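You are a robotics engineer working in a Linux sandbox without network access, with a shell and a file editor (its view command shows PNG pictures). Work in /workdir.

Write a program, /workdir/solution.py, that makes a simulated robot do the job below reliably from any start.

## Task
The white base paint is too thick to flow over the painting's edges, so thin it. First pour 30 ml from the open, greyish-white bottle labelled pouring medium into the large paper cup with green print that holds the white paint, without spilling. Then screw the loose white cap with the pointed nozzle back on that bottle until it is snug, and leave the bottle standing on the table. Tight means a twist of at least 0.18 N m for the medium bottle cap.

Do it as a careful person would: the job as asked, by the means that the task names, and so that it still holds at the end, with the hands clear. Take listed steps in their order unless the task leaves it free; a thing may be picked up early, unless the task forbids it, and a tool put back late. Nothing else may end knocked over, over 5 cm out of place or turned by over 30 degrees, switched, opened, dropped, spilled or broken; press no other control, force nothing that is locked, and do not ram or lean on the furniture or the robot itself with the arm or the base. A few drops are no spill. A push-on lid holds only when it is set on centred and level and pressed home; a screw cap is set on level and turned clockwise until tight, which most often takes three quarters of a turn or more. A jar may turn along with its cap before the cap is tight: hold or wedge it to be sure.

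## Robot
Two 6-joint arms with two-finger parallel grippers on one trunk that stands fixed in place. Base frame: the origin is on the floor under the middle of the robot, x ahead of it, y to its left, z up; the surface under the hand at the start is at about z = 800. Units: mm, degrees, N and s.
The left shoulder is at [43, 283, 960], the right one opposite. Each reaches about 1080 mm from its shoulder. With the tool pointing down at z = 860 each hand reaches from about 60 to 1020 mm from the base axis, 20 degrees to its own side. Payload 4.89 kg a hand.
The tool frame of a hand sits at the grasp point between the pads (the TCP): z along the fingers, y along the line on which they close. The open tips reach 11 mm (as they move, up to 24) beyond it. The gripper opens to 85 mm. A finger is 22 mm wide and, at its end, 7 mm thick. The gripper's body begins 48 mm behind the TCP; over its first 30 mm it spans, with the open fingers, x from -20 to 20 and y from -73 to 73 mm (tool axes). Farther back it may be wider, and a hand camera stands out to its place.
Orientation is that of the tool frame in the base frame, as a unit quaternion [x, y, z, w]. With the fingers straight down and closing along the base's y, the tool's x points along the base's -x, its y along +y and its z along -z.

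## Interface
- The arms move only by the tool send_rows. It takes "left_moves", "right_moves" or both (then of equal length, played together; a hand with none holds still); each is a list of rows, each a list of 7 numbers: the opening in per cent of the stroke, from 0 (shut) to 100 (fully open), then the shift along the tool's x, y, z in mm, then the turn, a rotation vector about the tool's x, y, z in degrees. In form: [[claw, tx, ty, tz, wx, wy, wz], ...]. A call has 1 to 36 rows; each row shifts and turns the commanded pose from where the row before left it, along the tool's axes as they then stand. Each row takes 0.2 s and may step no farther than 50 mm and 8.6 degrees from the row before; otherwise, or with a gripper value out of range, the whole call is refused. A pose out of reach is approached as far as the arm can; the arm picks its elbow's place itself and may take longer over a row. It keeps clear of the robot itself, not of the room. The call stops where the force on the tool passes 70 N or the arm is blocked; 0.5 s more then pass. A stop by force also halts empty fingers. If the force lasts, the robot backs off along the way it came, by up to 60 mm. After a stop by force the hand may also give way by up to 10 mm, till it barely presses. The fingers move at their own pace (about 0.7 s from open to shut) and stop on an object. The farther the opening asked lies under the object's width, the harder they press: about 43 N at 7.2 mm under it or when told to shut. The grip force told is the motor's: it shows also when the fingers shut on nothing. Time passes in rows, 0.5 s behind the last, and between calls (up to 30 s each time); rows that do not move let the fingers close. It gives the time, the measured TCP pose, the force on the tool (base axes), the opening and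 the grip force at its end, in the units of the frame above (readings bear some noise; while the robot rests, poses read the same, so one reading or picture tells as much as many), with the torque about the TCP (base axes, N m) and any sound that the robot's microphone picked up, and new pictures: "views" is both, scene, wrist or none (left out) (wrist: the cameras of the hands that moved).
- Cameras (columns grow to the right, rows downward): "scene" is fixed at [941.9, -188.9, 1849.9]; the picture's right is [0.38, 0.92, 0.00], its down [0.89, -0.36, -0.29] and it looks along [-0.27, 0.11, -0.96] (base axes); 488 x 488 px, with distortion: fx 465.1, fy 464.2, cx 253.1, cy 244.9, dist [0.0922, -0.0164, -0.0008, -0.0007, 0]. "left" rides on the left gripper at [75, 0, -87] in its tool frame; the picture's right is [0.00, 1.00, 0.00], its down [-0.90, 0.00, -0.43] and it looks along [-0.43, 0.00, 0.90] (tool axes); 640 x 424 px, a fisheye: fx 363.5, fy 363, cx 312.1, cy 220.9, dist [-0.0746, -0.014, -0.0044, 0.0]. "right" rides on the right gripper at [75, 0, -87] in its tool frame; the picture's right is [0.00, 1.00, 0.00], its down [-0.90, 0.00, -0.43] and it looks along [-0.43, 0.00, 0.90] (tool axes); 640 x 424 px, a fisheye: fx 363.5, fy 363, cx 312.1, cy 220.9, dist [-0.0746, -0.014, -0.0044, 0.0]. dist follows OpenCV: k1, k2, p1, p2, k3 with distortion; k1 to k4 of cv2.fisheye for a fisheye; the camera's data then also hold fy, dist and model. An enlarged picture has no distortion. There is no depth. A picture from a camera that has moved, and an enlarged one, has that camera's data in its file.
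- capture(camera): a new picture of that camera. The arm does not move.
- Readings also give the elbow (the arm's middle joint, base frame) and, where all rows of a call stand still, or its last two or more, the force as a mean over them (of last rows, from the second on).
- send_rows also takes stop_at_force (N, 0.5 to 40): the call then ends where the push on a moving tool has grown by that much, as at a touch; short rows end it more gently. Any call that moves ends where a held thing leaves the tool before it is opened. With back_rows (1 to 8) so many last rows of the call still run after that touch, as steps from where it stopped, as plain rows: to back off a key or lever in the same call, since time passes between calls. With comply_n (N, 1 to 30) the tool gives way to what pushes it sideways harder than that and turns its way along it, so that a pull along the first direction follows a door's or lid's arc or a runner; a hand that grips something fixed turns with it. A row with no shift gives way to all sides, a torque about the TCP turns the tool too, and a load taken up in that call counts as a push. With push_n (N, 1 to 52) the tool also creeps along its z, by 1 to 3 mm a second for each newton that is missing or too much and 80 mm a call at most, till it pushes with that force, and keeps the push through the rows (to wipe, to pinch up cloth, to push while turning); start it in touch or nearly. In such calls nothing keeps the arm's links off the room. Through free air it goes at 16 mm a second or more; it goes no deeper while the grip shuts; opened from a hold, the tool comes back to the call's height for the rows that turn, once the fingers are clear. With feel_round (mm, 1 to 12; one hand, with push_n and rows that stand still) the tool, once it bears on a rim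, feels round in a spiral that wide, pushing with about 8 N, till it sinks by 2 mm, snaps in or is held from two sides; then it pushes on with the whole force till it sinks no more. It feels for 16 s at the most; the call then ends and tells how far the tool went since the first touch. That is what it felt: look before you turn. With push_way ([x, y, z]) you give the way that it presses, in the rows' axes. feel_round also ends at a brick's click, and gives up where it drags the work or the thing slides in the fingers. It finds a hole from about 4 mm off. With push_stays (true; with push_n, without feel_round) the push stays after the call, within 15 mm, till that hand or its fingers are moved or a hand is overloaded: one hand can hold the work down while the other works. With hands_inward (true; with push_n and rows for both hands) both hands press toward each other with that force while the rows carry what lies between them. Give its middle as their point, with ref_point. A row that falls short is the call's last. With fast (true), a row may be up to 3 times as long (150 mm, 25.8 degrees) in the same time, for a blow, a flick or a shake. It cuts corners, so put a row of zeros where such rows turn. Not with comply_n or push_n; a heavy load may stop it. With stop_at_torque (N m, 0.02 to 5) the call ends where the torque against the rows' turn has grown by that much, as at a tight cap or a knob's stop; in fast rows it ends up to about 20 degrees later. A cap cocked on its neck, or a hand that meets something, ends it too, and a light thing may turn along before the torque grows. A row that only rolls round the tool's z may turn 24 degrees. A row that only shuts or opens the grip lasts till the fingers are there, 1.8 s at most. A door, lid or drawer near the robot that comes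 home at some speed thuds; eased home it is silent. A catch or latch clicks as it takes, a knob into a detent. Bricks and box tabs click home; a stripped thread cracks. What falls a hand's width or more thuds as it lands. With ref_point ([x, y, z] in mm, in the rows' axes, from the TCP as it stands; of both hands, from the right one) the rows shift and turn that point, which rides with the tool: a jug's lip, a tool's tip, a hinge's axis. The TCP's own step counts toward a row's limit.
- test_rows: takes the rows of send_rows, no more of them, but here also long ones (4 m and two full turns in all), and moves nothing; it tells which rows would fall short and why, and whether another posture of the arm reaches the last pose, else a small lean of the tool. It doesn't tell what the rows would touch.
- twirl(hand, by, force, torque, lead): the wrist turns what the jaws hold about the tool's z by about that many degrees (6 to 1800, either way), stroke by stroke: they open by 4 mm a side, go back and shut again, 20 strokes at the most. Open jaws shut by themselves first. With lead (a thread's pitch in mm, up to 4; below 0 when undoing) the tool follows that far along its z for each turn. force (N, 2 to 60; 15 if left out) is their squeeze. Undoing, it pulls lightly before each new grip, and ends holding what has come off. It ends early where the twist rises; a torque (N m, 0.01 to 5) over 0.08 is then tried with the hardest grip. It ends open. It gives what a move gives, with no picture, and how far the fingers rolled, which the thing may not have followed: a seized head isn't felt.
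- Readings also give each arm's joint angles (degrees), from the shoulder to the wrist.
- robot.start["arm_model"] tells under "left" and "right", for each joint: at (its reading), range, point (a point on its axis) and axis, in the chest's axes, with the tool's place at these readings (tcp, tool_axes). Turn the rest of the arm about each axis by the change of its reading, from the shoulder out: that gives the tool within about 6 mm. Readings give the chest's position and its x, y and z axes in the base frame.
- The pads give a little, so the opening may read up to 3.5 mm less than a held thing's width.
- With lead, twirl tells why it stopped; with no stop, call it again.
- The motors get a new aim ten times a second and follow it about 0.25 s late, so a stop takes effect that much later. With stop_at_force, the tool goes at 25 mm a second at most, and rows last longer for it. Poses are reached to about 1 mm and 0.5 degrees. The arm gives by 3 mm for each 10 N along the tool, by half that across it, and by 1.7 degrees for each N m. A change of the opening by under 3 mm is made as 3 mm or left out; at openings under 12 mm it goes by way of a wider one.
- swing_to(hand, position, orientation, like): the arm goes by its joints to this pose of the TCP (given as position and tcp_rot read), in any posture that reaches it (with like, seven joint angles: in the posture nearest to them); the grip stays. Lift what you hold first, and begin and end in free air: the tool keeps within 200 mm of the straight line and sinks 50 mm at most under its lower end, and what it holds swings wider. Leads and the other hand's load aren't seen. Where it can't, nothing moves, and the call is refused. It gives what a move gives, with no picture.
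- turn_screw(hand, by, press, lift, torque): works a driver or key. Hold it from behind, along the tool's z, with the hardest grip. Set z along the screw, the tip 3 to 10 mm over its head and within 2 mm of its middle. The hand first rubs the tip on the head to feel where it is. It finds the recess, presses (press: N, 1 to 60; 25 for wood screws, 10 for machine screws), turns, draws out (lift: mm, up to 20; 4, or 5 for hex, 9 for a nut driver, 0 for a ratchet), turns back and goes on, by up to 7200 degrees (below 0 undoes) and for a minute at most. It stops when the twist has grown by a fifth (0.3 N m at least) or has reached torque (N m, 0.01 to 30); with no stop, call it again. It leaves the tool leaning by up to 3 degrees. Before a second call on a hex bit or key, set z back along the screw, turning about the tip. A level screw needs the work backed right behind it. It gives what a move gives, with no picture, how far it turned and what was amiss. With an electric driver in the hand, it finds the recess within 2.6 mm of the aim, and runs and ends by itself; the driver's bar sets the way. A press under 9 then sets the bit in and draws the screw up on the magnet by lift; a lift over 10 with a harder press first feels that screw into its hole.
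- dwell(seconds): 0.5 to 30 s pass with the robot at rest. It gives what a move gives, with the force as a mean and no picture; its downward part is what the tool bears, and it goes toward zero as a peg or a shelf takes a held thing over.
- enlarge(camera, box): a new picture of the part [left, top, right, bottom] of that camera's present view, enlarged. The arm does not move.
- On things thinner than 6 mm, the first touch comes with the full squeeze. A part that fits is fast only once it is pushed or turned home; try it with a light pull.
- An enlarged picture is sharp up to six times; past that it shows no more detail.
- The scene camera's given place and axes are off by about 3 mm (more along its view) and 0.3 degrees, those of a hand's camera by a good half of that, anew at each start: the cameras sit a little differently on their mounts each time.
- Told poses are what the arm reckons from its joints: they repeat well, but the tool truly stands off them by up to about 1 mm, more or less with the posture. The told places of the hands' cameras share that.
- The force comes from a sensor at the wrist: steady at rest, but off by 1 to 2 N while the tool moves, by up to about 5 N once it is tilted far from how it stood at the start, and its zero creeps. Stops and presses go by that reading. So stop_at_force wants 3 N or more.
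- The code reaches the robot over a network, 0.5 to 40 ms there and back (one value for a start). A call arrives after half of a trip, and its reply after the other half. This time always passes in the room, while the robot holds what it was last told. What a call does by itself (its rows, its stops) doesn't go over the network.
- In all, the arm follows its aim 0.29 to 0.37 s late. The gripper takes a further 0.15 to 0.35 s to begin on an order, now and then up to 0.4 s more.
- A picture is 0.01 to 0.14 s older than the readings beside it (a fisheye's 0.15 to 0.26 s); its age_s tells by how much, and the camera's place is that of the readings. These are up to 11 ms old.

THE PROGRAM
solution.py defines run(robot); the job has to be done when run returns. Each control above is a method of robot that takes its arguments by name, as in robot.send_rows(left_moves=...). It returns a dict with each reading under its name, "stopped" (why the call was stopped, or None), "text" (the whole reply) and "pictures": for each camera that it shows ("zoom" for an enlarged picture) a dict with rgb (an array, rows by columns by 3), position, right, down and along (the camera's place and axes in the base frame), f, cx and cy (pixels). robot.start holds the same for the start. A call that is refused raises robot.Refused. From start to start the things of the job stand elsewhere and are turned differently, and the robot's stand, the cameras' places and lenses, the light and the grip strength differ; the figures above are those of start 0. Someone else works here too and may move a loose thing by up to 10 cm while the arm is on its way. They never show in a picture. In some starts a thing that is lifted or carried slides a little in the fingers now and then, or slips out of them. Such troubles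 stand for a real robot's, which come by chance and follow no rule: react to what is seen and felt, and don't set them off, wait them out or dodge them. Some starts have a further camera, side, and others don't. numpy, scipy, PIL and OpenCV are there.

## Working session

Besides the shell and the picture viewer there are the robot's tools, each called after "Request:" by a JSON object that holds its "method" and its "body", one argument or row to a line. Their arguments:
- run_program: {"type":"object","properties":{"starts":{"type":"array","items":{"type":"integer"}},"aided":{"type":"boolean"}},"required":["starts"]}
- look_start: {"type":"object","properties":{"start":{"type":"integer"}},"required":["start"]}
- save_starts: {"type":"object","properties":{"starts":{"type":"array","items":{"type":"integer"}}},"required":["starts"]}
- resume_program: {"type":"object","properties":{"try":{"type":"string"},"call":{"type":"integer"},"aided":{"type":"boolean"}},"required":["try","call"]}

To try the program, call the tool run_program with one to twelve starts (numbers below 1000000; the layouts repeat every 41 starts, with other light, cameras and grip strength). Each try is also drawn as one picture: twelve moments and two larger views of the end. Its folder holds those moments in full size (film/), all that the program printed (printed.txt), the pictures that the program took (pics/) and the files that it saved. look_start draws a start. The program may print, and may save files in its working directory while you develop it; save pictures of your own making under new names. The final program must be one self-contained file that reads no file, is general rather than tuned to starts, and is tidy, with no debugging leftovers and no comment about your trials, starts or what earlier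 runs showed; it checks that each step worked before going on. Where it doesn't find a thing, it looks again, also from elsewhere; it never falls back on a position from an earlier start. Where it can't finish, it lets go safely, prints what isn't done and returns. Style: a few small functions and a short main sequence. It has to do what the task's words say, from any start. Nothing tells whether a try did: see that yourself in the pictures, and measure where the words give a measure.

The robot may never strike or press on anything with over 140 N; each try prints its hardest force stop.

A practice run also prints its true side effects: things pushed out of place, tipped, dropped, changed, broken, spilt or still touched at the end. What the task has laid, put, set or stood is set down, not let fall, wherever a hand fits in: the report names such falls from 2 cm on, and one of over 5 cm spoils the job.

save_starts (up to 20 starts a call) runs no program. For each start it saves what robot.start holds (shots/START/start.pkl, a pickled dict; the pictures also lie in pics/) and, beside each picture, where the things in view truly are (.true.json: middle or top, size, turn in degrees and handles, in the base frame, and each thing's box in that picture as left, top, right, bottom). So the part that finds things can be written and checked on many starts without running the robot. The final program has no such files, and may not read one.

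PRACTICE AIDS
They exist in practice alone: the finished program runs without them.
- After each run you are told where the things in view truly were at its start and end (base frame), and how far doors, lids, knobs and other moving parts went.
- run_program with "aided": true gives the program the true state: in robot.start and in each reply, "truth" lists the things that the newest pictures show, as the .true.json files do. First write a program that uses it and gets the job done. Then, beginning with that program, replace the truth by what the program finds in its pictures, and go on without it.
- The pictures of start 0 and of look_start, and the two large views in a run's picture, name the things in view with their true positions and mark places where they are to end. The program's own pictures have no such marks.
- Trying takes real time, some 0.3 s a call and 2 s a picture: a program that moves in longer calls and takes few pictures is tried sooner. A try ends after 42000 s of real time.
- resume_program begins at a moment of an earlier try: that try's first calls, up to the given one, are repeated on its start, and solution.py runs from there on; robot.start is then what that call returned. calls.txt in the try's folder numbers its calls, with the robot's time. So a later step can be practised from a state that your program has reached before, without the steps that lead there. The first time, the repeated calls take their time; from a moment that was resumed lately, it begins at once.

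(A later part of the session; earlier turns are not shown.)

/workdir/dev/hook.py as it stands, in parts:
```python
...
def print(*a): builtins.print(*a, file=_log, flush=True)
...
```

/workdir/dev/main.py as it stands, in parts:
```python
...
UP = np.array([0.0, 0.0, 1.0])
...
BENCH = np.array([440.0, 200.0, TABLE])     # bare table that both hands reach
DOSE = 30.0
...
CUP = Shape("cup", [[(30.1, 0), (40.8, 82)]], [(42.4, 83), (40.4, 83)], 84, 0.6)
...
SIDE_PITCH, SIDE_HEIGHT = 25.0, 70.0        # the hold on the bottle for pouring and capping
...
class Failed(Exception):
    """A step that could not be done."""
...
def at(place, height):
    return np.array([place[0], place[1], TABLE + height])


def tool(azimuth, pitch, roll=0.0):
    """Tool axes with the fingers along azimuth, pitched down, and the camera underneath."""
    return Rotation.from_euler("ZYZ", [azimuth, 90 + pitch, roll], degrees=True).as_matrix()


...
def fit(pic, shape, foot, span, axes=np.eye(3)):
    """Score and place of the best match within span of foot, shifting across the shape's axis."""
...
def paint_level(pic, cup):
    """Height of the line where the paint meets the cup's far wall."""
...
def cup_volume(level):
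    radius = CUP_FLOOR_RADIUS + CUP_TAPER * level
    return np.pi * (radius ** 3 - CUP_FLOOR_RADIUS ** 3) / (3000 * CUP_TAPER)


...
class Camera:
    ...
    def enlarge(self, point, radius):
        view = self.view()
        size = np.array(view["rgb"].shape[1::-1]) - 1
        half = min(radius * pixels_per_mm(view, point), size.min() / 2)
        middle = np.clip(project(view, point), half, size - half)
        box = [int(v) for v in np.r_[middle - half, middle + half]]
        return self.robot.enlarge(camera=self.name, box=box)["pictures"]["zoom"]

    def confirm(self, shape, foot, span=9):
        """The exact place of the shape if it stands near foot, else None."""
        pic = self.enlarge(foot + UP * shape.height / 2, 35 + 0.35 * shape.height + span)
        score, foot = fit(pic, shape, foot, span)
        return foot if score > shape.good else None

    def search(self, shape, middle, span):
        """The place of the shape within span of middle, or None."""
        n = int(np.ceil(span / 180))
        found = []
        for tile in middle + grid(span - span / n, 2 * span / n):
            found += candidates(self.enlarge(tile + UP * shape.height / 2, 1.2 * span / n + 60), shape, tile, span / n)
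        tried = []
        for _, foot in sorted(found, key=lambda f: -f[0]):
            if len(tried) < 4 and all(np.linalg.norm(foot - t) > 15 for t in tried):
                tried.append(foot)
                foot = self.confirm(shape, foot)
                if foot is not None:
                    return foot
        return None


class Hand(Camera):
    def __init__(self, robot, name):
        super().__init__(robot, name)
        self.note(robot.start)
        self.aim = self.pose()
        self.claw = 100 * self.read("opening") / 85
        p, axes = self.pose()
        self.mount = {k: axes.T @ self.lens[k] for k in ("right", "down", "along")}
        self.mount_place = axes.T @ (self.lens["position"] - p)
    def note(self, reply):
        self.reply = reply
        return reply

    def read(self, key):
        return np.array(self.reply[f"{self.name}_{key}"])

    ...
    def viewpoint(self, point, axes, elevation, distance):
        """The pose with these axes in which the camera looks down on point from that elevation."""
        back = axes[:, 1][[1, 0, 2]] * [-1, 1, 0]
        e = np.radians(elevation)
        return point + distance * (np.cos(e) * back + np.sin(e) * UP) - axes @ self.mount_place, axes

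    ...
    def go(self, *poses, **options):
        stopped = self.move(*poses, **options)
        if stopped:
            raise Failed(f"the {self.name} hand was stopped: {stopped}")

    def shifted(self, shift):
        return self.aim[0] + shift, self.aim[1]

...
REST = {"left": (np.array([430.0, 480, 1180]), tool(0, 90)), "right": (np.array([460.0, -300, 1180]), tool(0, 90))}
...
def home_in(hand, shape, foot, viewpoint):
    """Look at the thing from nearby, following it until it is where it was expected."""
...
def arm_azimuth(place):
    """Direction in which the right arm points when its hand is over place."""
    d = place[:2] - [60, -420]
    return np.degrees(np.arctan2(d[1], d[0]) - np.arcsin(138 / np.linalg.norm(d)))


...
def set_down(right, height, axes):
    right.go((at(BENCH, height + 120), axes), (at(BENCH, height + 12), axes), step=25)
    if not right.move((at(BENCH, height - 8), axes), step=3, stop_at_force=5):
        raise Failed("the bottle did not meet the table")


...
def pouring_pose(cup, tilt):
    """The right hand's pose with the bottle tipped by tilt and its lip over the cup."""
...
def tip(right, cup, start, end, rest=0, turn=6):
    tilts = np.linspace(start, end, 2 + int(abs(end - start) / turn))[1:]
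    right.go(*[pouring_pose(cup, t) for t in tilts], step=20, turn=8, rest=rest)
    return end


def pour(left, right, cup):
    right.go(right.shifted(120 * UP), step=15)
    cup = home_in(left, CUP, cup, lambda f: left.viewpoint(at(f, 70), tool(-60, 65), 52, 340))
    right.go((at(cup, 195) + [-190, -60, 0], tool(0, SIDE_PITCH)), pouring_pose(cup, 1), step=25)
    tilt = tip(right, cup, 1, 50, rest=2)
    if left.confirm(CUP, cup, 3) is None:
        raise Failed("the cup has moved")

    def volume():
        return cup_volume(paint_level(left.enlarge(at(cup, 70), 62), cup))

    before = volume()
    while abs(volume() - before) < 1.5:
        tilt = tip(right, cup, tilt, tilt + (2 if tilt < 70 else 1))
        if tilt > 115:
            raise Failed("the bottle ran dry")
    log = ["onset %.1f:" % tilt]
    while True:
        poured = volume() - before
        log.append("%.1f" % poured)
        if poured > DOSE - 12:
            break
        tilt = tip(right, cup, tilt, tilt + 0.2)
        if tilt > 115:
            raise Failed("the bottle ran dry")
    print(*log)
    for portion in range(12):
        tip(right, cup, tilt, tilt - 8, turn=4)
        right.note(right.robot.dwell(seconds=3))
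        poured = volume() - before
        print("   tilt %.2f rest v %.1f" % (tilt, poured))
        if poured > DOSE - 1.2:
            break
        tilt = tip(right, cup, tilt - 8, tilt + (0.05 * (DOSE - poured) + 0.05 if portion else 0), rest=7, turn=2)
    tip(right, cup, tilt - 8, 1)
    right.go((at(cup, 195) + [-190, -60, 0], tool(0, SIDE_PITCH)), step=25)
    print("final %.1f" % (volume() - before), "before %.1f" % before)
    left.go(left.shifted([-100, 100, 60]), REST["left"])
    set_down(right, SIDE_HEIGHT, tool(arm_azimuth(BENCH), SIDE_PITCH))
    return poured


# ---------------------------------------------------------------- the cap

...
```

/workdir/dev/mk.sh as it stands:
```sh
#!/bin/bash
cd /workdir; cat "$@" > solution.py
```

Request:
{"method": "resume_program", "body": {
  "try": "011_start2",
  "call": 99
}}

```text
start 2: the program ran to its end; ended at 228 s after 71 calls; force stops 0; side effects: medium tipped; medium is still touched; picture: runs/014_start2/film.png
truly, at the start (base frame, mm): pouring medium bottle middle [1001.0, -95.0, 880.0], turned -101.0 degrees; large white paint cup middle [888.0, -39.0, 842.0], turned 56.0 degrees; pressure knob middle [769.0, -352.0, 968.0], turned to 120.0 degrees (shut 0.0, open 240.0); turquoise paint bottle cap middle [400.0, -580.0, 944.0], turned -68.0 degrees; air hose middle [541.0, -266.0, 804.0]; airbrush middle [560.0, 209.0, 806.0], turned 82.0 degrees; yellow paint bottle cap middle [290.0, -580.0, 944.0], turned -89.0 degrees; turquoise paint bottle middle [400.0, -580.0, 874.0], turned -68.0 degrees; compressor switch middle [783.0, -485.0, 893.0], turned to 14.0 degrees (shut 14.0, open -14.0)
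truly, at the end (base frame, mm): pouring medium bottle middle [888.0, -126.0, 921.0], turned -11.0 degrees; large white paint cup middle [888.0, -39.0, 842.0], turned 56.0 degrees; stir stick middle [746.0, -105.0, 801.0], turned 2.0 degrees; offset spatula middle [934.0, 82.0, 807.0], turned 17.0 degrees; pressure knob middle [769.0, -352.0, 968.0], turned to 120.0 degrees (shut 0.0, open 240.0); first leg lock middle [927.0, 154.0, 877.0], turned to -0.0 degrees (shut 0.0, open 70.0); first tripod leg middle [952.0, 179.0, 901.0], slid to -0.0 (shut 0.0, open 180.0); shallow drip dish middle [1030.0, -310.0, 806.0], turned -90.0 degrees; crumpled paper towel middle [643.0, -121.0, 808.0]; painting spatula middle [674.0, -25.0, 807.0], turned -9.0 degrees; medium bottle cap middle [700.0, 70.0, 823.0], turned -90.0 degrees; air compressor middle [821.0, -430.0, 897.0], turned -90.0 degrees; plastic paint spreader middle [1072.0, 85.0, 805.0], turned 10.0 degrees; compressor switch middle [783.0, -485.0, 893.0], turned to 14.0 degrees (shut 14.0, open -14.0); camera tripod middle [1104.0, 333.0, 1111.0], turned -90.0 degrees; white paint bottle cap middle [1250.0, -70.0, 944.0], turned -66.0 degrees
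truly, parts that move: pressure knob turns from 0 (shut) to 240 (open) degrees: 120 at the start, 120 to 120 on the way, 120 at the end; compressor switch turns from 14 (shut) to -14 (open) degrees: 14 at the start, 14 to 14 on the way, 14 at the end; first leg lock turns from 0 (shut) to 70 (open) degrees: -0 at the start, -0 to -0 on the way, -0 at the end; first tripod leg slides from 0 (shut) to 180 (open) mm: -0 at the start, -0 to -0 on the way, -0 at the end
tilt 86.0 v 0.4 rough 0.05 0.053
tilt 86.5 v 2.1 rough 0.05 0.055
tilt 86.5 v 3.7 rough 0.00 0.036
tilt 86.5 v 5.2 rough 0.05 0.038
tilt 86.5 v 6.4 rough 0.00 0.037
tilt 86.5 v 6.8 rough 0.05 0.035
tilt 87.0 v 8.0 rough 0.05 0.038
tilt 87.0 v 9.5 rough 0.00 0.035
tilt 87.0 v 10.2 rough 0.05 0.036
tilt 87.5 v 10.7 rough 0.05 0.036
tilt 88.0 v 11.4 rough 0.00 0.033
tilt 88.5 v 13.1 rough 0.00 0.039
tilt 88.5 v 14.7 rough 0.05 0.038
tilt 88.5 v 16.1 rough 0.00 0.037
tilt 88.5 v 16.7 rough 0.05 0.036
tilt 89.0 v 18.0 rough 0.00 0.036
tilt 89.0 v 19.5 rough 0.00 0.038
tilt 89.0 v 20.4 rough 0.05 0.038
tilt 89.5 v 22.6 rough 0.00 0.036
tilt 89.5 v 24.3 rough 0.00 0.038
tilt 89.5 v 26.0 rough 0.05 0.038
tilt 89.5 v 27.3 rough 0.05 0.035
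```

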